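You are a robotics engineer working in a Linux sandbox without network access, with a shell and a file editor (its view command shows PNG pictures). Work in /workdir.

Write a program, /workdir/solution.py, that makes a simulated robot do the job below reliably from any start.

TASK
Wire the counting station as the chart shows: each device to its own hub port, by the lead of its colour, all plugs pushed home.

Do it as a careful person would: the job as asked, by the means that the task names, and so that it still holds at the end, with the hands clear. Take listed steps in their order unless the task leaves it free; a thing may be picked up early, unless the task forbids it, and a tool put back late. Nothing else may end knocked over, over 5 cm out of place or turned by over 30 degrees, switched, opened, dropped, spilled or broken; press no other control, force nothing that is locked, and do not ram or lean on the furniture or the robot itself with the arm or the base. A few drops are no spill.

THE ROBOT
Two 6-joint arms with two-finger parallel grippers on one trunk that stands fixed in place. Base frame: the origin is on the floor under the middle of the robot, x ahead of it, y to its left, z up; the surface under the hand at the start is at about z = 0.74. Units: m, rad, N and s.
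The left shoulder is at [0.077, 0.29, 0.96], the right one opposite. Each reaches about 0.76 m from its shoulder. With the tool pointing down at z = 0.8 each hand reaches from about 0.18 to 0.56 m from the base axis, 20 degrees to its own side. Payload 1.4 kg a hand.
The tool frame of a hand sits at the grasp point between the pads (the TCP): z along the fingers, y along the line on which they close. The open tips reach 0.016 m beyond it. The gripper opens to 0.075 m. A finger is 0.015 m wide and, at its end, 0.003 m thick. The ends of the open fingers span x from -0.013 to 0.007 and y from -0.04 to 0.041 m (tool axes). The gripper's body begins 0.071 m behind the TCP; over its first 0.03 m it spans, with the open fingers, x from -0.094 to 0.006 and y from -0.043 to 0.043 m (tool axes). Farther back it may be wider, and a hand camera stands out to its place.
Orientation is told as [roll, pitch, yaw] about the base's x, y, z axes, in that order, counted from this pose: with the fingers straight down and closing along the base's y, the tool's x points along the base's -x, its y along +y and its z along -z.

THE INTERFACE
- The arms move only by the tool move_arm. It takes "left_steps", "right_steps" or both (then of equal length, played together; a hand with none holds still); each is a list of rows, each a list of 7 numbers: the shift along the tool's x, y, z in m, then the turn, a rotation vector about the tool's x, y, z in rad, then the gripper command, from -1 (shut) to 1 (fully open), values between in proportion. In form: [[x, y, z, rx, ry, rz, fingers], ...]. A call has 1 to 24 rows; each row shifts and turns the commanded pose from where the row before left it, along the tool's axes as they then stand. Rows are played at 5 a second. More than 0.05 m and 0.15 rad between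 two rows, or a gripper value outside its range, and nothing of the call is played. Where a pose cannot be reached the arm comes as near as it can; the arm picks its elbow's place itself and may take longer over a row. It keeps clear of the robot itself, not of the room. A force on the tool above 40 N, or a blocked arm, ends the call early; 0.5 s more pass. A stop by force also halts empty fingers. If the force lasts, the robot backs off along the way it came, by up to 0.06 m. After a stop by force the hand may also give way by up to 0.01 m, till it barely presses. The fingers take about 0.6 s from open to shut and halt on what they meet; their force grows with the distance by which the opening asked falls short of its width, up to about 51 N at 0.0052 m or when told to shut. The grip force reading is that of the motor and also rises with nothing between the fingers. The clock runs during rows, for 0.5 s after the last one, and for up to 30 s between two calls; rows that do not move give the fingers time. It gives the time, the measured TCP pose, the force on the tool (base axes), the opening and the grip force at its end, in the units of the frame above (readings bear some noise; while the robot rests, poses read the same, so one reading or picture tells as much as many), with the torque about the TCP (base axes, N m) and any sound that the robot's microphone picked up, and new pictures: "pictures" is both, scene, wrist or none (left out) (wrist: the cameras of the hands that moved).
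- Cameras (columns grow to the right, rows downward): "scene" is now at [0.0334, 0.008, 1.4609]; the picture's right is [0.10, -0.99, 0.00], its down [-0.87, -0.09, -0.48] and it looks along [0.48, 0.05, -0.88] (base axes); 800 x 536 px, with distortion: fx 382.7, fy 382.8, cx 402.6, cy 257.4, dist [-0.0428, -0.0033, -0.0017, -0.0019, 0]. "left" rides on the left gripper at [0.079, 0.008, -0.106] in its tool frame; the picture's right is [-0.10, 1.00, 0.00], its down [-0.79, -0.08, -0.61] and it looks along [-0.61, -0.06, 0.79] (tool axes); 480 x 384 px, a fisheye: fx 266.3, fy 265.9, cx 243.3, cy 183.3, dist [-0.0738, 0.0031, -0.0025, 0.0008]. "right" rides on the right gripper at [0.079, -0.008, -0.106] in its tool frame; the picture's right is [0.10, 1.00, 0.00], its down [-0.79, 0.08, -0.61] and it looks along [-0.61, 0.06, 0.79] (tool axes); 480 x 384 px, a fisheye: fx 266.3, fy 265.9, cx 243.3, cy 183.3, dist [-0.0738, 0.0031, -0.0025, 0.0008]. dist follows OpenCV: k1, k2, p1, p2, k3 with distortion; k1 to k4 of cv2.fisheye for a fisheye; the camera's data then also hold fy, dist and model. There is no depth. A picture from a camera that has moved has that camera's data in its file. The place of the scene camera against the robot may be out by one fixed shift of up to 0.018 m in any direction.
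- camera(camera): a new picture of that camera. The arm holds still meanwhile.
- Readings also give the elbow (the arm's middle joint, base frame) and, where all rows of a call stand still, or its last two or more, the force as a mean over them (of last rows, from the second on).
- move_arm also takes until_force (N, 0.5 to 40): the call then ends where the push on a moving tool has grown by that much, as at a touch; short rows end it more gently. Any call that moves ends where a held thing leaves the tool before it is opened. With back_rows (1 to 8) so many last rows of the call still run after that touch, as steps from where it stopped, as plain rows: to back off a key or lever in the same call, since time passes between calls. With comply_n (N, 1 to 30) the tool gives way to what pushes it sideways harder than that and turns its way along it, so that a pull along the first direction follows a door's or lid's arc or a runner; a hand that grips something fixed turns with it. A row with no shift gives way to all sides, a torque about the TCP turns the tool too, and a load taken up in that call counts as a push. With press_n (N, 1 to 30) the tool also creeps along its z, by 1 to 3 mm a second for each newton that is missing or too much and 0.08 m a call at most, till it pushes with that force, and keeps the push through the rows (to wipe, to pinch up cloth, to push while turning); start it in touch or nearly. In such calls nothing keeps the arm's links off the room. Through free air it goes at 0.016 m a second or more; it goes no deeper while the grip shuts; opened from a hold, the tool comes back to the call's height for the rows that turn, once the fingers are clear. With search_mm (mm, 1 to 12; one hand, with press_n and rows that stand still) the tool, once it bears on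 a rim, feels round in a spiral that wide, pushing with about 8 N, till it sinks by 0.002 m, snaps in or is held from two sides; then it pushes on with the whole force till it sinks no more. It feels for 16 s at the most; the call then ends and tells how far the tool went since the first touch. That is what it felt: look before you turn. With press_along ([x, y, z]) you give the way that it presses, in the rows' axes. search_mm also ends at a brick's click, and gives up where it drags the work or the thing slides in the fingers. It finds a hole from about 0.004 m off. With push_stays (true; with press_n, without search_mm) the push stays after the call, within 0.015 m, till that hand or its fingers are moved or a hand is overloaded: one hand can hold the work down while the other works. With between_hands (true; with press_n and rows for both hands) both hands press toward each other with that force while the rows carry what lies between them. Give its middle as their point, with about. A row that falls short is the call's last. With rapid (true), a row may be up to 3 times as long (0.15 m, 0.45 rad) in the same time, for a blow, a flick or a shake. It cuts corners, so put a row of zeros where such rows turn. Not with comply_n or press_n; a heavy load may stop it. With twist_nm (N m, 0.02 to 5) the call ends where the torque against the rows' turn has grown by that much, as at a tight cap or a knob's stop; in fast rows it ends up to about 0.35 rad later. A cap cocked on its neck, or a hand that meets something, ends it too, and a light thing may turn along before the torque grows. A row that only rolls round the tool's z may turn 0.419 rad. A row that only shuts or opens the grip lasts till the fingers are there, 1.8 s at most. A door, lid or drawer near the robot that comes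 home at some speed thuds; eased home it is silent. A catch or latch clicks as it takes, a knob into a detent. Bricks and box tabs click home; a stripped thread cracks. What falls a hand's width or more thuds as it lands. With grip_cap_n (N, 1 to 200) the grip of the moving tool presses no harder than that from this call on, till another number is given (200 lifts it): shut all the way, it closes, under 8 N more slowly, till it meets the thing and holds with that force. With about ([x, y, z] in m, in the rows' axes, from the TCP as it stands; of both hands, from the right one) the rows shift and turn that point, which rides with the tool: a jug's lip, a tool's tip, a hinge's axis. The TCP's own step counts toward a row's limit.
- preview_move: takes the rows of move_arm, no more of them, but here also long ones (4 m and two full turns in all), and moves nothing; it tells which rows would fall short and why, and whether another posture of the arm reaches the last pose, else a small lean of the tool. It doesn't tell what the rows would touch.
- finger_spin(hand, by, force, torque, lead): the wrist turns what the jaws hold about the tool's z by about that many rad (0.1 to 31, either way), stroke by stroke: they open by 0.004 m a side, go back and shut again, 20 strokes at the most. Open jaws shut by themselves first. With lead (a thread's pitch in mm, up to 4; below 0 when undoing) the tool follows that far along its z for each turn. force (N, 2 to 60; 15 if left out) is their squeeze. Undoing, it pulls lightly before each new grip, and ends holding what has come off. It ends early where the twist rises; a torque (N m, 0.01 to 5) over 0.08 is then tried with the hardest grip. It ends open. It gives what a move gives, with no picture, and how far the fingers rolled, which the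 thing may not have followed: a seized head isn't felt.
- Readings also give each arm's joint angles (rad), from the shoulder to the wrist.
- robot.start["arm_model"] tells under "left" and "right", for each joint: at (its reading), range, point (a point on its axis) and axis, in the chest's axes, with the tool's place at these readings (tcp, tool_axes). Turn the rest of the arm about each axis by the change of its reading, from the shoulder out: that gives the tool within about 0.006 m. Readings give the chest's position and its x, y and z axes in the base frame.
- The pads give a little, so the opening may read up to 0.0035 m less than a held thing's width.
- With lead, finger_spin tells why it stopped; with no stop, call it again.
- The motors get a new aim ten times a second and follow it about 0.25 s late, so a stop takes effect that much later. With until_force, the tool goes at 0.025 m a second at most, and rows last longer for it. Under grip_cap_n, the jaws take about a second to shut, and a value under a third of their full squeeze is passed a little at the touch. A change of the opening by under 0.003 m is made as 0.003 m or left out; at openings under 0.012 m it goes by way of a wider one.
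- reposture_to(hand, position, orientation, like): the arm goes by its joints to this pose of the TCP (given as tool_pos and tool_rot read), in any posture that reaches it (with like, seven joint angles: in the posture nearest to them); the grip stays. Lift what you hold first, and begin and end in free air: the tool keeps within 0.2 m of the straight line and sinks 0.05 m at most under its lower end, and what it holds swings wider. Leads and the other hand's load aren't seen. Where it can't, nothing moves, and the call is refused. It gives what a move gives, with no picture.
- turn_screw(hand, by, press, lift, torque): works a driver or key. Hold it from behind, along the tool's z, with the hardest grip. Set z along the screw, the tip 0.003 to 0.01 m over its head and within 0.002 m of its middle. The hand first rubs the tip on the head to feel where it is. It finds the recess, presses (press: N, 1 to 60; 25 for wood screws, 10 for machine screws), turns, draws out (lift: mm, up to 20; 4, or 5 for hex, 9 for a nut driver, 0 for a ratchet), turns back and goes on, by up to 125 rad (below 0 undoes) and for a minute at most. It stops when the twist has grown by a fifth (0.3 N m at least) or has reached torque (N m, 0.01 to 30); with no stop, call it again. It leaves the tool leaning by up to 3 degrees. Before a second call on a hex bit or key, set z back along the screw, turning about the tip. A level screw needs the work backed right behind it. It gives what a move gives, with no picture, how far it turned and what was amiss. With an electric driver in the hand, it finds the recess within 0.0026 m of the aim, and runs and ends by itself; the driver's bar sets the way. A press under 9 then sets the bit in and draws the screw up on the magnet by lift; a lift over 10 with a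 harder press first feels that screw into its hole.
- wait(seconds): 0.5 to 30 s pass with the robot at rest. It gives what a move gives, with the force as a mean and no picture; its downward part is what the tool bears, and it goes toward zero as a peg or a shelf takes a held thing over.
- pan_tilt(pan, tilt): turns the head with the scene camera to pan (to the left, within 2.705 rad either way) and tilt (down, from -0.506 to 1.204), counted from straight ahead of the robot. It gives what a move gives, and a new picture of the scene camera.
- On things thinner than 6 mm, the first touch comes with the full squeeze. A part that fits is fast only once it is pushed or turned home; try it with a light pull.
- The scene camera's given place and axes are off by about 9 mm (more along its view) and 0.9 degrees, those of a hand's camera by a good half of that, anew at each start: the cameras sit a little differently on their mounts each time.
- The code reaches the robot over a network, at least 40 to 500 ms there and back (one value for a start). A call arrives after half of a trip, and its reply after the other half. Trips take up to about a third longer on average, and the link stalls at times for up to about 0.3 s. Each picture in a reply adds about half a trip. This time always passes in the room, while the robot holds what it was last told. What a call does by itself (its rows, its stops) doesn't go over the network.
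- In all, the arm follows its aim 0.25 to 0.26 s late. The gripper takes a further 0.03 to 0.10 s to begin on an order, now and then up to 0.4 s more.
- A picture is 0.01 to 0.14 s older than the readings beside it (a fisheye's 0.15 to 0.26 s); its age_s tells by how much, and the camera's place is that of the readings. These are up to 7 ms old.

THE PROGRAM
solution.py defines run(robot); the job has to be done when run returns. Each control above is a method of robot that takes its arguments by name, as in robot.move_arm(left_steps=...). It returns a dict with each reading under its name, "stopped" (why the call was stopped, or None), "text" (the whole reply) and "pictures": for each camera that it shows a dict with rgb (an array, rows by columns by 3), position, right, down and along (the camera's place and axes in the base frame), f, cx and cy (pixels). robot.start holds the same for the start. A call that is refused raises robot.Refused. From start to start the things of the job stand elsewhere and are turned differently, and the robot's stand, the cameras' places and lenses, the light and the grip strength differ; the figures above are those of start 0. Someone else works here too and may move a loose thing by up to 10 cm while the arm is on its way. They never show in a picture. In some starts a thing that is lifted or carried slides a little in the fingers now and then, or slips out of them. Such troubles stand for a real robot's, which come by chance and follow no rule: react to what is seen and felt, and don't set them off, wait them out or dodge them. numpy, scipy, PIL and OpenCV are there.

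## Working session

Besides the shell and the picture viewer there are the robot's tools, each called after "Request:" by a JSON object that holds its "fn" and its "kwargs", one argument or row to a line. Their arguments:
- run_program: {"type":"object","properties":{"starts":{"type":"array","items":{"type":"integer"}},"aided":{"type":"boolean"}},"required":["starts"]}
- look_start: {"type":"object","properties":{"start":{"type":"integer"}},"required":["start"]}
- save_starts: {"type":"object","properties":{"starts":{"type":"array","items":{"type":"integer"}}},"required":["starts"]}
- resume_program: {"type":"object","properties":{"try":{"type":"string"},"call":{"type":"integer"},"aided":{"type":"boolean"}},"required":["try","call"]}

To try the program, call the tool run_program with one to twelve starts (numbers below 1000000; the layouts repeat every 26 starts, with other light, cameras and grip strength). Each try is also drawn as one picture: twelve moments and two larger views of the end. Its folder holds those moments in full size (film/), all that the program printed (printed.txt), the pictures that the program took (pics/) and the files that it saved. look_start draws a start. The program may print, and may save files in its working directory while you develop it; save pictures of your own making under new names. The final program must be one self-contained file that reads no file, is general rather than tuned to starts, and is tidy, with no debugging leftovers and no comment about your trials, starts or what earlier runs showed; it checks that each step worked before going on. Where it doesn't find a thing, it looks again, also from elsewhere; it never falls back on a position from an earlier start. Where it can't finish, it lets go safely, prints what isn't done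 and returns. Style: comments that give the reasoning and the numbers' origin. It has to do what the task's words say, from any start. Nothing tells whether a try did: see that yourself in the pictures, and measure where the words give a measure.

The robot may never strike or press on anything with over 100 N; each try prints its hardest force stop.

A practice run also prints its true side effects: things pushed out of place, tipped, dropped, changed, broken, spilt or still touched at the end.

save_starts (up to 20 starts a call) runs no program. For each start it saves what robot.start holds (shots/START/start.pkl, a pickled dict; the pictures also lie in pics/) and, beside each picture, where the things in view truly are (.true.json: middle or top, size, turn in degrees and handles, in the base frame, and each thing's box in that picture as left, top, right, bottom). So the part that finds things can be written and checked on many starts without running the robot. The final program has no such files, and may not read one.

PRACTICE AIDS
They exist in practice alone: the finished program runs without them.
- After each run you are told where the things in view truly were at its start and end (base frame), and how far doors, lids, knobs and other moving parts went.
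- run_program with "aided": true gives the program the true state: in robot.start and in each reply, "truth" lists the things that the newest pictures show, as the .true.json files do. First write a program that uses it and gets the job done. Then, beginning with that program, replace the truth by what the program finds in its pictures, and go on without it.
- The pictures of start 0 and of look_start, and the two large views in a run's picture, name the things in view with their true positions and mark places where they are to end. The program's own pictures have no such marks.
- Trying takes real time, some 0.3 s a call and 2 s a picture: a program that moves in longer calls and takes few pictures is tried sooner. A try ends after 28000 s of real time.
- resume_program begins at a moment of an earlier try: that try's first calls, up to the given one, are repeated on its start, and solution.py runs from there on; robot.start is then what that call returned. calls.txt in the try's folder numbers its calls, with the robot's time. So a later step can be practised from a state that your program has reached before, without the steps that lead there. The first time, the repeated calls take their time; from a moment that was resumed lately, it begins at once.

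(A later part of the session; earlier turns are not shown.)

```bash
cd /workdir; cat dev/p1_base.py
```

```text
from itertools import permutations, product

import cv2
import numpy as np
from scipy.ndimage import map_coordinates
from scipy.spatial import cKDTree
from scipy.spatial.transform import Rotation

# ---------------------------------------------------------------------------
# The station. Its frame lies on the table under the middle of the hub's front:
# x runs into the devices, y to the left, z up. The devices are bolted down with
# their fronts in one plane. Sizes are measured from rectified hand pictures.
# ---------------------------------------------------------------------------
TABLE_Z = 0.74
LABEL_SIZE = (0.0397, 0.0408)   # each port sits in a label of its lead's colour
LABEL_DEPTH = 0.0005    # a label's thickness; from above, its upper edge is seen at the back
LABEL_Z = 0.040         # height of a label's middle
PORT_Z = 0.034          # height of a port's middle
PORTS = [               # name, y, the plug that it takes
    ("feeder", 0.3172, "barrel"), ("scale", 0.1806, "jack"),
    ("hub", 0.066, "flat"), ("hub", 0.022, "flat"),
    ("hub", -0.022, "flat"), ("hub", -0.066, "flat"),
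    ("scanner", -0.1651, "square"), ("printer", -0.2904, "slim")]
DEVICES = np.array([    # boxes as x from, x to, y from, y to, height
    (0, 0.10, 0.270, 0.364, 0.066), (-0.003, 0.105, 0.262, 0.372, 0.118),       # feeder and its bowl
    (0, 0.11, 0.125, 0.236, 0.075), (0, 0.07, -0.090, 0.090, 0.066),            # scale, hub
    (0, 0.07, -0.204, -0.126, 0.066), (0.012, 0.068, -0.190, -0.140, 0.142),    # scanner and its head
    (0, 0.11, -0.341, -0.240, 0.066), (0.030, 0.11, -0.340, -0.240, 0.105)])    # printer and its roll
COLOURS = {             # hue from, hue to, least saturation (about half of a plug's own; the table has under 0.1)
    "red": (-28, 20, 0.36), "yellow": (33, 72, 0.40), "green": (88, 168, 0.27), "blue": (192, 255, 0.33)}


class Trouble(Exception):
    """A step did not work; the caller may try it afresh."""


# ---------------------------------------------------------------------------
# Poses: 4 x 4 matrices. A twist is a shift followed by a rotation vector.
# ---------------------------------------------------------------------------
def turn(vector):
    return cv2.Rodrigues(np.asarray(vector, float))[0]


def rotvec(matrix):
    return Rotation.from_matrix(matrix).as_rotvec()


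def pose(rotation=np.eye(3), place=(0, 0, 0)):
    out = np.eye(4)
    out[:3, :3], out[:3, 3] = rotation, place
    return out


def shift(x, y, z):
    return pose(place=(x, y, z))


def inverse(frame):
    return pose(frame[:3, :3].T, -frame[:3, :3].T @ frame[:3, 3])


def apply(frame, points):
    return np.asarray(points, float) @ frame[:3, :3].T + frame[:3, 3]


def twist_pose(twist):
    return pose(turn(twist[3:]), twist[:3])


def pose_twist(frame):
    return np.r_[frame[:3, 3], rotvec(frame[:3, :3])]


def euler(roll, pitch, yaw):
    return turn([0, 0, yaw]) @ turn([0, pitch, 0]) @ turn([roll, 0, 0])


def hand_axes(roll, pitch, yaw):
    return euler(roll, pitch, yaw) @ np.diag([-1.0, 1.0, -1.0])


def hand_angles(frame):
    return Rotation.from_matrix(frame[:3, :3] @ np.diag([-1.0, 1.0, -1.0])).as_euler("xyz")


def raised(frame, height):
    """The pose moved straight up to that height, unless it is higher already."""
    return shift(0, 0, max(0, height - frame[2, 3])) @ frame


def heading(frame):
    return np.arctan2(frame[1, 0], frame[0, 0])


def tilt(frame):
    """How far a frame's x points down."""
    return -np.arcsin(np.clip(frame[2, 0], -1, 1))


def wrap(angle):
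    return (angle + np.pi) % (2 * np.pi) - np.pi


def unit(vectors):
    return vectors / (np.linalg.norm(vectors, axis=-1, keepdims=True) + 1e-12)


# ---------------------------------------------------------------------------
# Pictures
# ---------------------------------------------------------------------------
def sample(image, pixels):
    """Bilinear values of a one-channel image; 0 outside of it."""
    return map_coordinates(image, [pixels[..., 1], pixels[..., 0]], order=1)


class View:
    """One picture with its lens, its colour masks and its camera's pose."""

    def __init__(self, picture):
        self.lens = picture
        axes = np.array([picture["right"], picture["down"], picture["along"]]).T
        self.told = pose(Rotation.from_matrix(axes).as_matrix(), picture["position"])
        self.pose = self.told
        rgb = picture["rgb"].astype(np.float32)
        # Most of what is in view is grey, which gives the camera's colour cast.
        top, low = rgb.max(2), rgb.min(2)
        grey = rgb[(top > 60) & (top < 240) & (top - low < 0.3 * top)]
        if len(grey):
            rgb /= np.median(grey / grey.mean(1, keepdims=True), axis=0)
        self.rgb = rgb
        smooth = cv2.GaussianBlur(rgb, (0, 0), 0.6)
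        hue, saturation, self.value = cv2.split(cv2.cvtColor(smooth / 255, cv2.COLOR_RGB2HSV))
        saturation *= saturation * self.value > 0.075       # the grain of dark things is no colour
        self.tints = {colour: saturation / least * ((hue - a) % 360 < b - a)
                      for colour, (a, b, least) in COLOURS.items()}
        self.masks = {colour: (tint > 1).astype(np.float32) for colour, tint in self.tints.items()}

    def pixels(self, points):
        """Where points given in the camera's own frame appear."""
        lens, (x, y, z) = self.lens, np.moveaxis(np.asarray(points, float), -1, 0)
        d = lens["dist"]
        if lens["model"] == "fisheye":
            radius = np.hypot(x, y) + 1e-12
            angle = np.arctan2(radius, z)
            scale = angle * np.polyval([d[3], d[2], d[1], d[0], 1], np.minimum(angle, 1.6) ** 2) / radius
            u, v = x * scale, y * scale
        else:
            x, y = x / z, y / z
            r2 = np.minimum(x * x + y * y, 2.5)
            scale = np.polyval([d[4], d[1], d[0], 1], r2)
            u = x * scale + 2 * d[2] * x * y + d[3] * (r2 + 2 * x * x)
            v = y * scale + d[2] * (r2 + 2 * y * y) + 2 * d[3] * x * y
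        return np.stack([lens["f"] * u + lens["cx"], lens["fy"] * v + lens["cy"]], -1)

    def project(self, points):
        return self.pixels(apply(inverse(self.pose), points))

    def rays(self, pixels):
        lens = self.lens
        matrix = np.array([[lens["f"], 0, lens["cx"]], [0, lens["fy"], lens["cy"]], [0, 0, 1]])
        undo = cv2.fisheye.undistortPoints if lens["model"] == "fisheye" else cv2.undistortPoints
        flat = undo(np.asarray(pixels, float).reshape(-1, 1, 2), matrix, np.array(lens["dist"], float))
        return np.c_[flat[:, 0], np.ones(len(flat))] @ self.pose[:3, :3].T

    def on_level(self, pixels, height):
        """The points at that height which these pixels show."""
        rays = self.rays(pixels)
        return self.pose[:3, 3] + rays * (height - self.pose[2, 3]) / rays[:, 2:]

    def sees(self, pixels, margin=3):
        rows, columns = self.value.shape
        return np.all((pixels > margin) & (pixels < [columns - 1 - margin, rows - 1 - margin]), axis=-1)

    def edges(self, colour, pixels, normals, reach):
        """How far along each normal the colour ends, to a part of a pixel; NaN for no edge."""
        # Sheen pales a plug and its glow tints the table, so a fall of the tint is sought, not a level.
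        steps = np.arange(-reach - 2, reach + 2.01, 0.5)
        tint = np.minimum(sample(self.tints[colour], pixels[:, None] + steps[:, None] * normals[:, None]), 1.6)
        fall = tint[:, :-4] - tint[:, 4:]
        worth = np.where((tint[:, 4:] < 1) & (fall > 0.4), fall, 0) / (1 + (steps[2:-2] / (reach + 1)) ** 2)
        coarse = steps[2:-2][worth.argmax(1)]
        # The edge lies where the colour is half way from the inner to the outer one.
        fine = coarse[:, None] + np.arange(-2.25, 2.3, 0.25)
        line = pixels[:, None] + fine[..., None] * normals[:, None]
        colours = np.stack([sample(self.rgb[..., c], line) for c in range(3)], -1)
        contrast = colours[:, 0] - colours[:, -1]
        power = (contrast ** 2).sum(1)
        share = ((colours - colours[:, -1:]) * contrast[:, None]).sum(2) / (power[:, None] + 1e-6)
        found = fine[:, 0] + 0.25 * (np.clip(share, 0, 1).sum(1) - 0.5)
        good = (worth.max(1) > 0) & (power > 20 ** 2) & self.sees(line[:, 0]) & self.sees(line[:, -1])
        return np.where(good, found, np.nan)


def slopes(function, steps):
    """Numerical Jacobian of a function of a vector at zero, and its value there."""
    value = function(np.zeros(len(steps)))
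    return np.stack([(function(row) - value) / h for row, h in zip(np.diag(steps), steps)], -1), value


TWIST_STEPS = np.array([1e-5] * 3 + [1e-4] * 3)


# ---------------------------------------------------------------------------
# The labels, as marks that tell where a camera truly is
# ---------------------------------------------------------------------------
class Station:
    def __init__(self, frame, colours):
        self.frame = frame          # in the robot's base frame, as the head camera has it
        self.colours = colours      # of the labels, in the order of PORTS
        along = np.linspace(-0.4, 0.4, 13)
        rim = [(t, s / 2, 0, s) for s in (1, -1) for t in along] + [(s / 2, t, s, 0) for s in (1, -1) for t in along]
        rim = np.array(rim)
        self.rims = [np.c_[(rim[:, 1] + 0.5) * LABEL_DEPTH, [y, LABEL_Z] + rim[:, :2] * LABEL_SIZE]
                     for _, y, _ in PORTS]
        self.outward = np.c_[0 * rim[:, 0], rim[:, 2:]]

    def align(self, view):
        """Swing the camera until the labels fall on their colours; good to a few pixels."""
        masks = {colour: cv2.GaussianBlur(mask, (0, 0), 2) for colour, mask in view.masks.items()}
        rims = np.array(self.rims)[:, ::3]
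        points = apply(inverse(view.pose), np.stack([rims - 0.006 * self.outward[::3],
                                                     rims + 0.006 * self.outward[::3]], 1))
        best = np.zeros(3)
        for spacing, count in ((0.03, (6, 6, 2)), (0.01, (3, 3, 5))):
            grid = np.stack(np.meshgrid(*[np.arange(-n, n + 1) for n in count]), -1).reshape(-1, 3)
            swings = best + grid * spacing
            pixels = view.pixels(np.einsum("lspi,nij->lsnpj", points, Rotation.from_rotvec(swings).as_matrix()))
            score = sum(sample(masks[colour], at[0]).sum(1) - 0.5 * sample(masks[colour], at[1]).sum(1)
                        for colour, at in zip(self.colours, pixels))
            best = swings[score.argmax()]
        view.pose = view.pose @ pose(turn(best))

    def locate(self, view, doubt, hidden=None):
        """Fit view.pose to the labels' edges, given the covariance of its present value.

        Returns what the picture alone says about the pose (information matrix and
        gradient), and the number of edge points that agree.
        """
        expected, prior = view.pose, np.linalg.inv(doubt)
        spread = view.lens["f"] * np.sqrt(np.trace(doubt[:3, :3]) / 0.18 ** 2 + np.trace(doubt[3:, 3:]))
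        if spread > 14:
            self.align(view)
        for reach in ((9, 6, 3, 2) if spread > 4 else (5, 3, 2)):
            points, targets, normals = [np.zeros((0, 3))], [np.zeros((0, 2))], [np.zeros((0, 2))]
            for colour, rim in zip(self.colours, self.rims):
                pixels = view.project(rim)
                if np.ptp(pixels, axis=0).min() < 7 or not view.sees(pixels).any():
                    continue
                tangent = unit(view.project(rim + 1e-3 * np.cross(self.outward, [1, 0, 0])) - pixels)
                normal = tangent[:, ::-1] * [1, -1]
                normal *= np.sign(((pixels - pixels.mean(0)) * normal).sum(1))[:, None]
                found = view.edges(colour, pixels, normal, reach)
                good = np.isfinite(found)
                if hidden is not None:
                    good &= sample(hidden, pixels) < 0.5
                points.append(rim[good])
                targets.append((pixels + found[:, None] * normal)[good])
                normals.append(normal[good])
            points, targets, normals = map(np.concatenate, (points, targets, normals))
            if len(points) < 20:
                view.pose = expected
                return np.zeros((6, 6)), np.zeros(6), 0
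            for _ in range(3):
                jacobian, miss = slopes(lambda twist: (
                    (view.pixels(apply(inverse(view.pose @ twist_pose(twist)), points)) - targets) * normals).sum(1),
                    TWIST_STEPS)
                # Neighbouring edge points err together, so each counts as good to 0.6 px only.
                weight = 1 / (1 + (miss / (0.25 * reach)) ** 2) / 0.6 ** 2
                information, gradient = jacobian.T @ (weight[:, None] * jacobian), jacobian.T @ (weight * miss)
                step = -np.linalg.solve(information + prior,
                                        gradient + prior @ pose_twist(inverse(expected) @ view.pose))
                view.pose = view.pose @ twist_pose(step)
        return information, gradient + information @ step, int((np.abs(miss) < 0.8).sum())


def find_station(view):
    """The station in a head picture: the row of label-sized patches with the ports' spacing."""
    patches = []
    for colour, mask in view.masks.items():
        solid = cv2.morphologyEx(cv2.morphologyEx(mask, cv2.MORPH_CLOSE, np.ones((3, 3))),
                                 cv2.MORPH_OPEN, np.ones((4, 4)))
        for outline in cv2.findContours(solid.astype(np.uint8), cv2.RETR_EXTERNAL, cv2.CHAIN_APPROX_NONE)[0]:
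            points = view.on_level(outline[:, 0], TABLE_Z + LABEL_Z)[:, :2]
            if 0.025 < np.ptp(points[:, 1]) < 0.06 and np.ptp(points[:, 0]) < 0.06:
                patches.append((colour, (points.min(0) + points.max(0)) / 2))
    places = np.array([place for _, place in patches]).reshape(-1, 2)
    offsets = np.array([y for _, y, _ in PORTS])
    best = (np.inf, None, None)
    for place in places:
        for offset in offsets:
            for yaw in np.arange(-0.4, 0.41, 0.02):
                left = np.array([-np.sin(yaw), np.cos(yaw)])
                gaps = np.linalg.norm((place + np.outer(offsets - offset, left))[:, None] - places, axis=2)
                cost = np.minimum(gaps.min(1), 0.02).sum()
                if cost < best[0]:
                    best = (cost, pose(euler(0, 0, yaw), [*(place - offset * left), TABLE_Z]), gaps)
    _, frame, gaps = best
    if frame is None or (gaps.min(1) < 0.016).sum() < 6:
        return None
    # A label's colour is the one that fills most of it, even if a lead runs across.
    view.pose = inverse(frame) @ view.told
    spots = np.stack(np.meshgrid([0], *[np.linspace(-0.012, 0.012, 7)] * 2), -1).reshape(-1, 3)
    colours = [max(COLOURS, key=lambda c: sample(view.masks[c], view.project(spots + [0, y, LABEL_Z])).sum())
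               for y in offsets]
    if not sorted(colours[2:6]) == sorted(colours[:2] + colours[6:]) == sorted(COLOURS):
        return None
    station = Station(frame, colours)
    station.locate(view, HEAD_DOUBT)
    return station


HEAD_DOUBT = np.diag([0.01] * 3 + [0.012] * 3) ** 2    # the head camera's told pose: about 1 cm and 0.7 degrees
```

```bash
cd /workdir; cat dev/p2_arm.py
```

```text
# ---------------------------------------------------------------------------
# An arm. Its readings are degrees off, mostly by a fixed error in each joint, by
# sag and by play. Every hand picture that shows labels refines a model of these
# errors, so that poses can be given and read in the station's frame.
# ---------------------------------------------------------------------------
JOINTS = [0, 1, 3, 4, 5, 6]     # the readings list seven; the third is a dummy
OPEN_WIDTH = 0.075
LIGHT_GRIP, FIRM_GRIP = 14, 200     # N; fingers that close on the table could wedge the hand with their full force
PLAY = 0.0025                   # half the play in the base joint, rad
OFFSETS, SAG, LAG, MOUNT, STAND = slice(0, 6), slice(6, 12), 12, slice(13, 19), slice(19, 25)
USUAL_ERRORS = np.r_[np.zeros(6), 0, 0.009, 0.002, 0.03, 0.06, 0, PLAY, np.zeros(12)]
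ERROR_SPREAD = np.r_[0.015, 0.015, 0.015, 0.05, 0.05, 0.07,         # joint zeros, rad
                     1e-6, 0.01, 0.01, 0.06, 0.06, 0.06,            # sag, rad for each m of lever
                     0.001,                                         # play
                     [0.004] * 3, [0.006] * 3,                      # hand camera on its mount
                     0.015, 0.015, 0.003, 0.004, 0.003, 0.015]      # robot against the station
STIFFNESS = np.array([80, 80, 80, 10, 10, 10])      # N m for each rad that a joint trails its command
FRICTION_SPAN = np.array([0.012, 0.022, 0.022, 0.016, 0.008, 0.008])   # a joint may stay put while its command turns this far
JOINT_SCATTER = np.array([0.001, 0.0007, 0.001, 0.002, 0.002, 0.002])   # what the model leaves, rad
FINGERTIPS = np.array([[0.005, 0.039, 0.016], [0.005, -0.039, 0.016]])  # the open fingers' ends, as the camera sees them
FINGER_END = FINGERTIPS.mean(0)
SAFE_Z = 0.15                   # with the tool this high, the whole hand clears every device


def finger_outline(opening):
    """Corners of one finger in the tool's frame, from the hand's pictures and the robot's data."""
    return np.array([(0.005, 0.002, 0.016), (0.012, 0.006, -0.022), (0.008, 0.024, -0.058),
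                     (-0.018, 0.003, -0.001), (-0.088, 0.012, -0.06)]) + [0, opening / 2, 0]


def hand_shape(opening):
    """Spheres (x, y, z, radius) in the tool's frame that outline the hand."""
    tip, knee, heel, nose, brow = finger_outline(opening)
    front, back = (-0.094, 0.046, -0.071), (0.008, 0.05, -0.071)
    lines = [(tip, knee), (knee, heel), (tip, nose), (nose, brow), (nose, heel), (brow, heel),
             (front, back), (front, (-0.094, 0, -0.071)), (back, (0.008, 0.05, -0.1))]
    points = np.concatenate([np.linspace(a, b, 8) for a, b in lines])
    points = np.r_[points, points * [1, -1, 1]]
    return np.r_[np.c_[points, np.zeros(len(points))], [CAMERA_BALL, (-0.04, 0, -0.15, 0.05)]]


CAMERA_BALL = (0.079, 0, -0.106, 0.026)


def box_gaps(points, boxes):
    """Each point's distance from the nearest of these boxes, which stand on the table."""
    x, y, z = (points[:, axis, None] for axis in range(3))
    outside = [np.maximum(boxes[:, 0] - x, x - boxes[:, 1]), np.maximum(boxes[:, 2] - y, y - boxes[:, 3]), z - boxes[:, 4]]
    return np.linalg.norm(np.maximum(outside, 0), axis=0).min(1)


def twists_at(frame, axes, points):
    """Columns: how the frame moves, in its own axes, for a turn about each of these lines."""
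    back = frame[:3, :3].T
    return np.vstack([back @ np.cross(axes, frame[:3, 3] - points).T, back @ axes.T])


class Arm:
    def __init__(self, robot, side):
        self.robot, self.side = robot, side
        self.sign = 1 if side == "left" else -1
        model, start = robot.start["arm_model"][side], robot.start
        chest = pose(np.array(start["chest axes"], float).T, start["chest position"])
        self.home = np.array(model["at"])[JOINTS]
        self.limits = np.array(model["range"])[JOINTS]
        self.points = apply(chest, np.array(model["point"])[JOINTS])
        self.axes = unit(np.array(model["axis"])[JOINTS] @ chest[:3, :3].T)
        self.tool = chest @ pose(Rotation.from_matrix(np.array(model["tool_axes"]).T).as_matrix(), model["tcp"])
        self.errors = USUAL_ERRORS.copy()
        self.covariance = np.diag(ERROR_SPREAD ** 2)
        self.sightings, self.tip_sightings = [], ([], [])
        self.station = None
        self.base = shift(0, 0, -TABLE_Z)   # the base frame in the station's, once that is found
        self.local = np.eye(4)      # what the last picture showed beyond the model
        self.joints, self.slack = self.home, 0.0
        self.sounds = []
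        self.note(start)
        self.command = self.read
        self.opening, self.squeeze = self.width, LIGHT_GRIP

    # -- kinematics ---------------------------------------------------------
    def chain(self, joints):
        """The tool's pose in the base frame, and the joints' axes and points."""
        frame, axes, points = np.eye(4), [], []
        for axis, point, angle in zip(self.axes, self.points, joints - self.home):
            axes.append(frame[:3, :3] @ axis)
            points.append(apply(frame, point))
            rotation = turn(axis * angle)
            frame = frame @ pose(rotation, point - rotation @ point)
        return frame @ self.tool, np.array(axes), np.array(points)

    def true_chain(self, joints, slack):
        """As chain, with the errors and in the station's frame; also each joint's lever for sag."""
        tool, axes, points = self.chain(joints)
        down, hand = [0, 0, -1], apply(tool, [-0.035, 0, -0.11])
        levers = (axes * np.cross(hand - points, down)).sum(1)
        levers[:3] += (axes[:3] * np.cross(points[3] - points[:3], down)).sum(1)
        true = joints + self.errors[OFFSETS] + self.errors[SAG] * levers
        true[0] -= self.errors[LAG] * slack
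        stand = twist_pose(self.errors[STAND]) @ self.base
        true_tool, axes, points = self.chain(true)
        return stand @ true_tool, axes @ stand[:3, :3].T, apply(stand, points), levers, tool

    def solve(self, goal, joints=None, margin=0.03):
        """Joint readings at which the tool truly is at the goal; None if it is out of reach."""
        joints = self.joints if joints is None else joints
        goal = inverse(self.local) @ goal
        for _ in range(40):
            tool, axes, points, _, _ = self.true_chain(joints, self.slack)
            miss = pose_twist(inverse(tool) @ goal)
            if np.abs(miss).max() < 5e-5:
                return joints
            jacobian = twists_at(tool, axes, points)
            step = np.linalg.solve(jacobian.T @ jacobian + 1e-5 * np.eye(6), jacobian.T @ miss)
            moved = np.clip(joints + step * min(1, 0.5 / np.abs(step).max()),
                            self.limits[:, 0] + margin, self.limits[:, 1] - margin)
            if np.abs(moved - joints).max() < 1e-5:
                break
            joints = moved
        return None

    def reaches(self, *goals, margin=0.08):
        joints = self.home
        for goal in goals:
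            # A quick test first: the last joint turns the hand by 2.06 rad from the arm's bearing at most.
            x, y, _ = goal[:3, 3] - apply(self.base, self.points[0])
            if np.hypot(x, y) > 0.68 or abs(hand_angles(goal)[2] - np.arctan2(y, x)) > 2.25:
                return False
            joints = self.solve(goal, joints, margin)
            if joints is None:
                return False
        return True

    def clearance(self, tool, opening, boxes):
        """The hand's least distance from the boxes, the table (but for the fingers) and the robot's own stand."""
        shape = hand_shape(opening)
        points, radii = apply(tool, shape[:, :3]), shape[:, 3]
        # The stand's plate begins 0.16 m ahead of the base's origin and is 0.83 m high; the arm keeps off it.
        x, y, z = apply(inverse(self.base), points).T
        stand = np.maximum(np.maximum(x - 0.165, z - 0.835), np.abs(y) - 0.43) - radii
        table = (points[:, 2] - radii)[shape[:, 2] < -0.03]
        return min((box_gaps(points, boxes) - radii).min(), stand.min(), table.min() - 0.004)

    # -- readings -----------------------------------------------------------
    def note(self, reply):
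        side = self.side
        joints = np.array(reply[side + "_joint angles"])[JOINTS]
        self.slack = np.clip(self.slack + (joints[0] - self.joints[0]) / PLAY, -1, 1)
        self.joints = joints
        self.read = pose(hand_axes(*reply[side + "_tool_rot"]), reply[side + "_tool_pos"])
        self.width = reply[side + "_width"]
        if reply.get("heard"):
            self.sounds.append(str(reply["heard"]))

    @property
    def pose(self):
        true, _, _, _, told = self.true_chain(self.joints, self.slack)
        return self.local @ true @ inverse(told) @ self.read

    def camera_model(self, joints, slack, told_camera):
        """The camera's modelled pose, its Jacobian in the errors, and the scatter around it."""
        true, axes, points, levers, told = self.true_chain(joints, slack)
        camera = true @ inverse(told) @ told_camera @ twist_pose(self.errors[MOUNT])
        by_joint = twists_at(camera, axes, points)
        jacobian = np.c_[by_joint, by_joint * levers, -slack * by_joint[:, 0], np.eye(6),
                         np.vstack([camera[:3, :3].T, np.zeros((3, 3))]),
                         twists_at(camera, np.eye(3), np.zeros((3, 3)))]
        scatter = (by_joint * JOINT_SCATTER ** 2) @ by_joint.T + np.diag([2e-4] * 3 + [5e-4] * 3) ** 2
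        return camera, jacobian, scatter

    def look(self, reply=None, hidden=None):
        """A hand picture, located against the labels. The model learns from it."""
        if reply is None or self.side not in reply["pictures"]:
            reply = self.robot.camera(camera=self.side)
        view = View(reply["pictures"][self.side])
        state = (self.joints, self.slack, view.told)
        self.told_mount = inverse(self.read) @ view.told
        view.pose, jacobian, scatter = self.camera_model(*state)
        doubt = jacobian @ self.covariance @ jacobian.T + scatter
        information, gradient, view.marks = self.station.locate(view, doubt, hidden and hidden(view))
        if view.marks >= 25:
            keep = np.eye(6) - information @ np.linalg.inv(information + np.linalg.inv(scatter))
            self.sightings.append((state, view.pose, keep @ information, keep @ gradient))
            self.calibrate()
            self.local = view.pose @ inverse(self.camera_model(*state)[0])
        else:
            view.pose = self.local @ self.camera_model(*state)[0]
        return view

    def finger_mask(self, view):
        """The pixels of a picture, this hand's or the other's, that the fingers cover."""
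        canvas = np.zeros(view.value.shape, np.float32)
        for side in (1, -1):
            outline = finger_outline(self.width)
            inner = outline * [1, 0, 1] + [0, self.width / 2, 0]
            paint(canvas, view.project(apply(self.pose, np.r_[outline, inner] * [1, side, 1])))
        return canvas

    @property
    def mount(self):
        """The camera in the tool's frame."""
        return self.told_mount @ twist_pose(self.errors[MOUNT])

    def note_fingertips(self, view):
        """Find the open fingers' ends against the table: they tie the camera to the tool."""
        grid = np.stack(np.meshgrid(*[np.arange(-30, 30, 0.25)] * 2), -1)
        for tip, sightings in zip(FINGERTIPS, self.tip_sightings):
            expected, behind = view.pixels(apply(inverse(self.mount), [tip, tip - [0, 0, 0.01]]))
            if not -0.24 < view.on_level(expected, 0)[0, 0] < -0.03:
                continue
            ahead = unit(expected - behind)
            pixels = expected + grid[..., :1] * ahead + grid[..., 1:] * ahead[::-1] * [1, -1]
            value = sample(view.value, pixels)
            dark, bright = np.percentile(value, 2), np.median(value[:, -40:])
            _, parts = cv2.connectedComponents((value < 0.55 * dark + 0.45 * bright).astype(np.uint8))
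            finger = parts == np.bincount(parts[:, 0], minlength=2)[1:].argmax() + 1
            widths = finger.sum(0)
            end = int((widths > 4).sum())
            # A finger is a narrow wedge; anything else is dark background that merged with it.
            if bright > 1.7 * dark and 50 < end < 225 and 12 < widths[end - 16] < 44 > widths[end - 48] / 1.7:
                sightings.append(pixels[int(round(np.nonzero(finger[:, end - 16:end])[0].mean())), end])
        self.eye = view
        self.calibrate()

    def fingertip_pixels(self):
        """The ends' places in the picture, once two sightings of each agree."""
        places = []
        for sightings in map(np.array, self.tip_sightings):
            agreeing = [sightings[np.linalg.norm(sightings - one, axis=1) < 1.5] for one in sightings]
            if max(map(len, agreeing), default=0) < 2:
                return None
            places.append(max(agreeing, key=len).mean(0))
        return np.array(places)

    def calibrate(self):
        """Least squares of the arm's errors over all pictures so far."""
        tips = self.fingertip_pixels()
        for _ in range(3 if len(self.sightings) < 8 else 1):
            information = np.diag(ERROR_SPREAD ** -2.0)
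            gradient = information @ (self.errors - USUAL_ERRORS)
            for state, seen, weight, slope in self.sightings:
                camera, jacobian, _ = self.camera_model(*state)
                miss = pose_twist(inverse(seen) @ camera)
                trust = 1 / (1 + miss @ weight @ miss / 30)     # pictures in contact or amiss count less
                information += trust * jacobian.T @ weight @ jacobian
                gradient += trust * jacobian.T @ (weight @ miss + slope)
            if tips is not None:
                jacobian, miss = slopes(lambda twist: (self.eye.pixels(
                    apply(inverse(self.mount @ twist_pose(twist)), FINGERTIPS)) - tips).ravel() / 0.5, TWIST_STEPS)
                information[MOUNT, MOUNT] += jacobian.T @ jacobian
                gradient[MOUNT] += jacobian.T @ miss
            self.covariance = np.linalg.inv(information)
            self.errors = self.errors - self.covariance @ gradient

    # -- motion -------------------------------------------------------------
    def play(self, rows, picture=False, may_stop=False):
        """Send rows of (shift, turn) at the present opening, and follow the commanded pose."""
        grip = float(np.clip(2 * self.opening / OPEN_WIDTH - 1, -1, 1))
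        for first in range(0, len(rows), 24):
            part, last = rows[first:first + 24], first + 24 >= len(rows)
            reply = self.robot.move_arm(**{self.side + "_steps": [[*map(float, row), grip] for row in part]},
                                        pictures="wrist" if picture and last else "none", grip_cap_n=self.squeeze)
            self.note(reply)
            for row in part:
                self.command = self.command @ twist_pose(np.asarray(row, float))
            # After a stop the robot goes on from where it is.
            why = reply["stopped"] or ("out of reach" in reply["text"] and "out of reach")
            if why:
                self.command = self.read
                if not may_stop:
                    raise Trouble(f"the {self.side} arm stopped ({why})")
                break
        return reply

    def rows_to(self, commands, speeds):
        """Rows through these commanded poses, in m/s (one for all, or one each); a repeated pose is a pause."""
        rows, now = [], self.command
        for goal, speed in zip(commands, np.broadcast_to(speeds, len(commands))):
            travel, swing = goal[:3, 3] - now[:3, 3], rotvec(now[:3, :3].T @ goal[:3, :3])
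            count = int(max(np.linalg.norm(travel) / min(speed / 5, 0.048),
                            np.linalg.norm(swing) / min(speed * 0.9, 0.14)) + 1)
            for _ in range(count):
                rows.append(np.r_[now[:3, :3].T @ travel, swing] / count)
                now = now @ twist_pose(rows[-1])
        return rows

    def nudge(self, x, y, z, speed, picture=False):
        """Shift the hand along the station's axes, as far as it will go."""
        rows = self.rows_to([inverse(self.base) @ shift(x, y, z) @ self.base @ self.command], speed)
        return self.play(rows + [np.zeros(6)] * picture, picture, may_stop=True)

    def touch_down(self, level=0.0):
        """Lower the hand until a finger's end is at that level. Friction may swallow the first centimetre."""
        for _ in range(3):
            height = apply(self.pose, FINGER_END)[2] - abs(self.pose[2, 1]) * self.width / 2 - level
            if height < 0.0015:
                break
            self.nudge(0, 0, -height - 0.002, 0.05)

    def joints_for(self, goal, near=None):
        for joints in (near, self.home):
            joints = self.solve(goal, joints)
            if joints is not None:
                return joints
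        raise Trouble(f"the {self.side} hand cannot reach {goal[:3, 3].round(3)}")

    def wind_up(self, joints, point, force):
        """How far the soft joints' commands must lead, for a point of the tool to push with this force."""
        tool, axes, points, _, _ = self.true_chain(joints, self.slack)
        return np.cross(axes, apply(tool, point) - points) @ force / STIFFNESS

    def move(self, *goals, speed=0.2, rest=0, picture=False):
        """Go through true poses; speed in m/s. The yaw never passes 180 degrees, which no wrist can."""
        commands, now, joints = [], self.pose, self.joints
        for goal in goals:
            a, b = (np.r_[frame[:3, 3], hand_angles(frame)] for frame in (now, goal))
            count = int(max(np.linalg.norm((b - a)[:3]) / min(speed / 5, 0.048),
                            np.linalg.norm((b - a)[3:]) / min(speed * 0.9, 0.14)) * 1.1 + 1)
            way = [joints]
            for point in np.linspace(a, b, count + 1)[1:]:
                way.append(self.solve(pose(hand_axes(*point[3:]), point[:3]), way[-1]))
                if way[-1] is None:     # the straight way leaves the reach; the way by the joints never does
                    way = np.linspace(joints, self.joints_for(goal, joints), count + 1)
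                    break
            commands += [self.chain(step)[0] for step in way[1:]]
            now, joints = goal, way[-1]
        return self.play(self.rows_to(commands, speed) + [np.zeros(6)] * (rest + picture), picture)

    def travel(self, goal, height=SAFE_Z, **options):
        """Straight up, across at that height, and straight down to the goal."""
        self.local = np.eye(4)
        return self.move(self.highest(self.pose, height), self.highest(goal, height), goal, **options)

    def highest(self, frame, height):
        """The pose raised as near to that height as the arm can."""
        for z in np.arange(height, frame[2, 3], -0.02):
            if self.reaches(raised(frame, z), margin=0.04):
                return raised(frame, z)
        return frame

    def grip(self, opening, rest=1, **options):
        self.opening = opening
        return self.play([np.zeros(6)] * rest, **options)

    def settle(self, goal, tolerance=0.0006, tries=5):
        """Friction leaves the tool millimetres off: add what is missing to the command."""
        for _ in range(tries):
            miss = pose_twist(inverse(self.pose) @ goal)
            if np.linalg.norm(miss[:3]) < tolerance and np.linalg.norm(miss[3:]) < 0.02:
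                return True
            self.play(self.rows_to([self.command @ twist_pose(0.8 * miss)], 0.05))
        return False

    def park(self):
        """Up and out to the side, clear of the head camera's view and of the other arm."""
        place, angles = [0.22, 0.47 * self.sign, TABLE_Z + 0.25], [0, -0.3, 0]
        aside = pose(hand_axes(*angles), place)
        if np.linalg.norm(self.read[:3, 3] - place) < 0.03:
            return
        self.local = np.eye(4)
        try:
            self.move(self.highest(self.pose, SAFE_Z), self.base @ aside, speed=0.24)
        except Trouble:     # too near to the robot's own body for the straight way: get clear of the table at least
            self.nudge(0, 0, max(0, SAFE_Z - self.pose[2, 3]), 0.1)
        # This makes the commanded pose exactly known again, whatever stops there were.
        self.note(self.robot.reposture_to(hand=self.side, position=place, orientation=angles))
        self.command = aside
```

```bash
cd /workdir; cat dev/p3_plug.py
```

```text
# ---------------------------------------------------------------------------
# Plugs. A plug's frame lies in the middle of its body's front, which is flush
# with the device once it is home; x runs along the metal tip, z is up in the port.
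# ---------------------------------------------------------------------------
BODY, CONE = 0.028, 0.009    # lengths of every plug's body and of the cone behind it
LYING_SPREAD = [0.004, 0.004, 0.001, 0.01, 0.03, 0.1]   # how far off a silhouette's match leaves a plug's pose


class Shape:
    """A rounded body with a metal tip before it and a cone for the cable behind it (sizes in mm)."""

    def __init__(self, width, height, corner, tip, tip_width, tip_height):
        self.width, self.height, self.tip = np.array([width, height, tip]) / 1000
        self.round = width == height
        angles = np.radians([a + 90 * quarter for quarter in range(4) for a in (0, 30, 60, 90)])
        ring = np.c_[np.cos(angles), np.sin(angles)]
        centres = np.repeat([[1, 1], [-1, 1], [-1, -1], [1, -1]], 4, 0) * [width / 2 - corner, height / 2 - corner]
        self.body = np.array([[x, *point] for bend in np.radians([0, 45, 90])
                              for x in (corner * (np.sin(bend) - 1), corner * (1 - np.sin(bend)) - 1000 * BODY)
                              for point in centres + ring * corner * np.cos(bend)]) / 1000
        self.cone = np.array([[x, *(point * radius)] for point in ring
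                              for x, radius in ((-BODY, 0.004), (-BODY - CONE, 0.0026))])
        self.cable = np.array([[x, *(point * radius)] for point in ring
                               for x, radius in ((-BODY - CONE, 0.0023), (-BODY - CONE - 0.012, 0.005))])
        self.stub = np.array([[x, *(point * 0.0018)] for point in ring for x in (-BODY - CONE, -BODY - CONE - 0.014)])
        self.metal = np.array([[x, y * tip_width / 2, z * tip_height / 2]
                               for x in (0, tip) for y in (1, -1) for z in (1, -1)]) / 1000
        self.middle = np.array([-BODY / 2, 0, 0])

    def extent(self, angle):
        """Its size across, in a direction that is rolled by this angle from its width."""
        return self.width if self.round else self.width * abs(np.cos(angle)) + self.height * abs(np.sin(angle))


SHAPES = {"flat": Shape(16.8, 9.4, 1.9, 9, 12, 4.5), "square": Shape(14.8, 11.9, 1.9, 13, 12, 8),
          "slim": Shape(12.7, 7.8, 1.6, 7, 8.3, 2.6), "barrel": Shape(10.7, 10.7, 3.5, 9, 5.5, 5.5),
          "jack": Shape(9.7, 9.7, 3.1, 14, 3.5, 3.5)}


def hull(pixels):
    """Indices of the convex outline of these pixels."""
    return cv2.convexHull(pixels.astype(np.float32), returnPoints=False)[:, 0]


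def depth_inside(pixels, outline):
    """How far inside the convex outline of a set of points each pixel is; below 0 outside."""
    corners = outline[hull(outline)]
    sides = unit(np.roll(corners, -1, 0) - corners)
    gaps = pixels[:, None] - corners
    return (sides[:, 0] * gaps[..., 1] - sides[:, 1] * gaps[..., 0]).min(1)


def paint(canvas, pixels, value=1.0):
    cv2.fillConvexPoly(canvas, np.round(pixels[hull(pixels)] * 16).astype(np.int32), value, cv2.LINE_8, 4)


class Plug:
    def __init__(self, colour, kind, frame, shape=None):
        self.colour, self.kind, self.frame = colour, kind, frame
        self.shape = shape or SHAPES[kind]
        self.fill = self.score = 0.0    # share and area (mm2) of its silhouette that showed its colour
        self.match = 0.0        # share of its outline that the last picture bore out

    @property
    def middle(self):
        return apply(self.frame, self.shape.middle)

    @property
    def roll(self):
        """How far it is rolled about its length."""
        return 0.0 if self.shape.round else np.arctan2(self.frame[2, 1], self.frame[2, 2])

    @property
    def footprint(self):
        """The outline of its body and cone on the table, in mm."""
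        points = 1000 * apply(self.frame, np.r_[self.shape.body, self.shape.cone])[:, :2]
        return points[hull(points)].astype(np.float32)

    def silhouette(self, view, margin):
        canvas = np.zeros(view.value.shape, np.float32)
        for part in (self.shape.body, self.shape.cone, self.shape.stub):
            paint(canvas, view.project(apply(self.frame, part)))
        return cv2.dilate(canvas, np.ones((2 * margin + 1,) * 2))

    def outline(self, view):
        """Points of the plug's frame on its coloured outline, with their pixels and outward normals."""
        shape = self.shape
        body, cone, cable, metal = (view.project(apply(self.frame, part))
                                    for part in (shape.body, shape.cone, shape.cable, shape.metal))
        from_front = apply(inverse(self.frame), view.pose[:3, 3])[0] > 0
        found = []
        for part, pixels, covers in ((shape.body, body, [cone, cable] + [metal] * bool(from_front)),
                                     (shape.cone, cone, [body, cable])):
            order = hull(pixels)
            order = np.r_[order, order[0]]
            sides = np.diff(pixels[order], axis=0)
            run = np.r_[0, np.cumsum(np.linalg.norm(sides, axis=1))]
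            stations = np.arange(0.5, run[-1], 1.5)
            points = np.stack([np.interp(stations, run, column) for column in part[order].T], 1)
            at = view.project(apply(self.frame, points))
            normals = unit(sides[np.searchsorted(run, stations) - 1])[:, ::-1] * [1, -1]
            free = np.all([depth_inside(at, cover) < -1.2 for cover in covers], axis=0)
            found.append((points[free], at[free], normals[free]))
        return [np.concatenate(columns) for columns in zip(*found)]

    def moved(self, frame):
        return Plug(self.colour, self.kind, frame)

    def fit(self, view, spread, reaches=(5, 3, 2, 2), pivot=None, hidden=None):
        """Refine the pose on the colour's edges; spread is its doubt, as a twist of the pivot's frame."""
        expected = pose(euler(0, 0, heading(self.frame)), self.middle) if pivot is None else pivot
        centre, prior = inverse(self.frame) @ expected, np.diag(np.asarray(spread, float) ** -2)
        for reach in reaches:
            points, pixels, normals = self.outline(view)
            shown = np.ones(len(pixels), bool) if hidden is None else sample(hidden, pixels) < 0.5
            found = view.edges(self.colour, pixels, normals, reach)
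            good = np.isfinite(found) & shown
            if good.sum() < 8:
                self.match = 0.0
                return self
            points, normals = apply(inverse(centre), points[good]), normals[good]
            targets = pixels[good] + found[good, None] * normals
            for _ in range(2):
                now = self.frame @ centre
                jacobian, miss = slopes(lambda twist: (
                    (view.project(apply(now @ twist_pose(twist), points)) - targets) * normals).sum(1), TWIST_STEPS)
                weight = 1 / (1 + (miss / (0.3 * reach)) ** 2) / 0.7 ** 2
                step = -np.linalg.solve(jacobian.T @ (weight[:, None] * jacobian) + prior,
                                        jacobian.T @ (weight * miss) + prior @ pose_twist(inverse(expected) @ now))
                self.frame = now @ twist_pose(step) @ inverse(centre)
        self.match = np.exp(-((miss + jacobian @ step) / 0.9) ** 2).sum() / shown.sum()
        if self.frame[2, 2] < 0:    # every plug here also fits upside down, so its upper side counts as its top
            self.frame = self.frame @ pose(turn([np.pi, 0, 0]))
        return self

    def fit_lying(self, view, doubt, hidden=None):
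        """The best fit near this plug's place. Its springy cable may hold its back up or keep it rolled."""
        spread = [doubt, doubt, 0.001, 0.01 if self.shape.round else 0.12, 0.08, 0.08]

        def trial(roll, angle=0.0, lift=0.0):
            level = lying(self.colour, self.kind, self.middle, heading(self.frame), roll).frame
            nose = pose(euler(0, 0, heading(level)), level[:3, 3] * [1, 1, 0])
            return (self.moved(nose @ pose(turn([0, angle, 0]), [0, 0, lift]) @ inverse(nose) @ level)
                    .fit(view, spread, pivot=nose @ shift(0, 0, lift), hidden=hidden))

        def best(fits):
            return max(fits, key=lambda plug: plug.match - 25 * plug.middle[2])     # in doubt, it lies low

        rolled = best(map(trial, (0,) if self.shape.round else (0, 0.3, -0.3, 0.7, -0.7, 1.15, -1.15, np.pi / 2)))
        return best([rolled] + [trial(roll, *pitched) for roll in {0, rolled.roll}
                                for pitched in ((0.14, 0), (0.28, 0), (0.42, 0.002), (-0.14, 0.004))])

    def found_again(self, view, hidden=None):
        """As fit_lying, for a plug whose place is known to half a centimetre only."""
        plug = self.fit_lying(view, 0.004, hidden)
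        if plug.match > 0.75:
            return plug
        return max((self.moved(shift(x, y, 0) @ self.frame).fit_lying(view, 0.003, hidden)
                    for x, y in product((-0.005, 0, 0.005), repeat=2)), key=lambda plug: plug.match)


class Pair(Plug):
    """A lead's two plugs side by side. A hand can take them as one, so that no end is left to swing about."""

    def __init__(self, plugs):
        axes = euler(0, 0, heading(plugs[0].frame + plugs[1].frame))
        (x0, y0, _), (x1, y1, _) = (plug.middle @ axes for plug in plugs)
        sides = [y + side * plug.shape.extent(plug.roll) / 2 for y, plug in zip((y0, y1), plugs) for side in (1, -1)]
        frame = pose(axes, axes @ [(x0 + x1 + BODY) / 2, (min(sides) + max(sides)) / 2, 0.005])
        super().__init__(plugs[0].colour, "pair", frame, Shape(1000 * np.ptp(sides), 10, 2, 0, 0, 0))
        self.plugs, self.gap = plugs, np.ptp(sorted(sides)[1:3])
        self.match = min(plug.match for plug in plugs)
        # The fingers must pass on both sides, and then have both bodies between their pads.
        self.tidy = (self.shape.width < OPEN_WIDTH - 0.006 and abs(x0 - x1) < 0.014
                     and abs(wrap(heading(plugs[0].frame) - heading(plugs[1].frame))) < 0.8)

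    def covers(self, view, hidden):
        """For each plug, what hides its outline: its mate, where the two are close."""
        return [np.maximum(hidden, mate.silhouette(view, 1) * (self.gap < 0.006)) for mate in self.plugs[::-1]]

    def fit_lying(self, view, doubt, hidden=0):
        return Pair([plug.fit_lying(view, doubt, cover) for plug, cover in zip(self.plugs, self.covers(view, hidden))])

    def found_again(self, view, hidden=0):
        return Pair([plug.found_again(view, cover) for plug, cover in zip(self.plugs, self.covers(view, hidden))])

    def squeezed(self, frame):
        """The pair as it lies once the fingers have pushed it together at this frame."""
        left, right = sorted(self.plugs, key=lambda plug: -plug.middle @ self.frame[:3, 1])
        return side_by_side(self.colour, (left.kind, right.kind), apply(frame, self.shape.middle), heading(frame))


def lying(colour, kind, middle, yaw, roll=0.0):
    shape = SHAPES[kind]
    frame = pose(euler(roll, 0, yaw), [middle[0], middle[1], shape.extent(np.pi / 2 - roll) / 2])
    return Plug(colour, kind, frame @ shift(*-shape.middle))


def side_by_side(colour, kinds, middle, yaw):
    """Two plugs, from the left, as they lie when a hand has let go of them: their cables spring them 2 mm apart."""
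    offsets = SHAPES[kinds[1]].width / 2 + 0.001, -SHAPES[kinds[0]].width / 2 - 0.001
    return Pair([lying(colour, kind, middle + euler(0, 0, yaw)[:, 1] * offset, yaw) for kind, offset in zip(kinds, offsets)])


def device_mask(view):
    """The pixels that show devices above a lying plug's height: their labels have the plugs' colours."""
    rows, columns = view.value.shape
    rays = view.rays(np.stack(np.meshgrid(np.arange(0.5, columns, 2), np.arange(0.5, rows, 2)), -1))
    hit = np.zeros(len(rays), bool)
    for x0, x1, y0, y1, height in DEVICES:
        a, b = ((corner - view.pose[:3, 3]) / rays for corner in ([x0, y0, 0.012], [x1, y1, height]))
        hit |= np.maximum(np.minimum(a, b).max(1), 0) < np.maximum(a, b).min(1)
    return cv2.resize(hit.reshape(rows // 2, -1).astype(np.float32), (columns, rows))


def search(view, colour, kinds, hidden, area):
    """Every reading of what may be a plug of this colour in an area (x from, x to, y from, y to)."""
    # Its colour speaks for a plug, grey against it; what is hidden or shows another lead says nothing.
    signed = (view.masks[colour] + sum(view.masks.values()) - 1).clip(max=1) * (1 - hidden)
    # Seen from above in 2 mm cells, a plug is a spot that is thicker than the 4 mm cable.
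    grid = np.stack(np.meshgrid(np.arange(area[0], area[1], 0.002), np.arange(area[2], area[3], 0.002), [0.005]), -1)
    grid = grid[:, :, 0]
    thickness = cv2.GaussianBlur(sample(np.maximum(signed, 0), view.project(grid)), (0, 0), 2.2)
    found = []
    for _ in range(6):
        peak = np.unravel_index(thickness.argmax(), thickness.shape)
        if thickness[peak] < 0.5:
            break
        thickness[np.linalg.norm(grid - grid[peak], axis=2) < 0.016] = 0
        found += match_at(view, signed, colour, kinds, grid[peak])
    return [plug for plug in found if plug.fill > 0.5 and plug.match > 0.4]


def share_out(readings, kinds):
    """One plug of each kind, each in a place of its own, such that they explain the most."""
    def worth(plugs):
        plugs = [plug for plug in plugs if plug]
        shared = cv2.intersectConvexConvex(*(plug.footprint for plug in plugs))[0] if len(plugs) == 2 else 0
        return sum(plug.score for plug in plugs) - 3 * shared

    choices = product(*[[None] + [plug for plug in readings if plug.kind == kind] for kind in kinds])
    return dict(zip(kinds, max(choices, key=worth)))


def match_at(view, signed, colour, kinds, spot):
    """For each kind and way of lying, the plug near the spot whose silhouette covers the most colour."""
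    centre = view.project(spot)
    scale = np.linalg.norm(view.project(spot + 0.001 * view.pose[:3, 0]) - centre)      # px for a mm
    zoom, half, slack = 1.5 / scale, 68, 15     # work at 1.5 px for a mm
    patch = cv2.warpAffine(signed, np.array([[zoom, 0, half + slack - zoom * centre[0]],
                                             [0, zoom, half + slack - zoom * centre[1]]]), (2 * (half + slack) + 1,) * 2)

    def laid(way, middle, yaw):
        if way[1] in SHAPES:
            return side_by_side(colour, way, middle, yaw).plugs
        return [lying(colour, way[0], middle, yaw, way[1])]

    def trial(way, middle, yaw):
        plugs = laid(way, middle, yaw)
        level = plugs[0].middle[2]
        origin = view.project([*middle[:2], level])
        canvas = np.zeros((2 * half + 1,) * 2, np.float32)
        for plug in plugs:
            # The cone and the first of the cable tell the back from the front.
            for part, weight in ((plug.shape.stub, 0.6), (plug.shape.cone, 1), (plug.shape.body, 1)):
                paint(canvas, (view.project(apply(plug.frame, part)) - origin) * zoom + half, weight)
        _, covered, _, at = cv2.minMaxLoc(cv2.matchTemplate(patch, canvas, cv2.TM_CCORR))
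        return covered, covered / canvas.sum(), view.on_level(centre + (np.array(at) - slack) / zoom, level)[0], yaw

    # One plug lies flat or on edge; or the two lie side by side and look like one spot.
    ways = [(kind, roll) for kind in kinds for roll in (0, np.pi / 2)[:2 - SHAPES[kind].round]]
    found = []
    for way in ways + list(permutations(kinds, 2)):
        rough = max((trial(way, spot, yaw) for yaw in np.radians(np.arange(0, 360, 15))), key=lambda result: result[0])
        for back in (0, np.pi):
            covered, fill, middle, yaw = max((trial(way, rough[2], rough[3] + back + change)
                                              for change in (-0.12, 0, 0.12)), key=lambda result: result[0])
            plugs = laid(way, middle, yaw)
            if len(plugs) == 2 and fill < 0.65:
                continue
            for plug, cover in zip(plugs, Pair(plugs).covers(view, 0) if len(plugs) == 2 else [None]):
                share = plug.shape.width / sum(other.shape.width for other in plugs)
                plug.fit(view, LYING_SPREAD, (3, 2, 2), hidden=cover)
                # Standing on edge is the rarer way to lie, so it has to be clearly better.
                worth = (0.6 + 0.4 * plug.match) * (1 - 0.06 * (abs(plug.roll) > 1))
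                plug.fill, plug.score = fill, share * covered / 1.5 ** 2 * worth
                found.append(plug)
    return found
```

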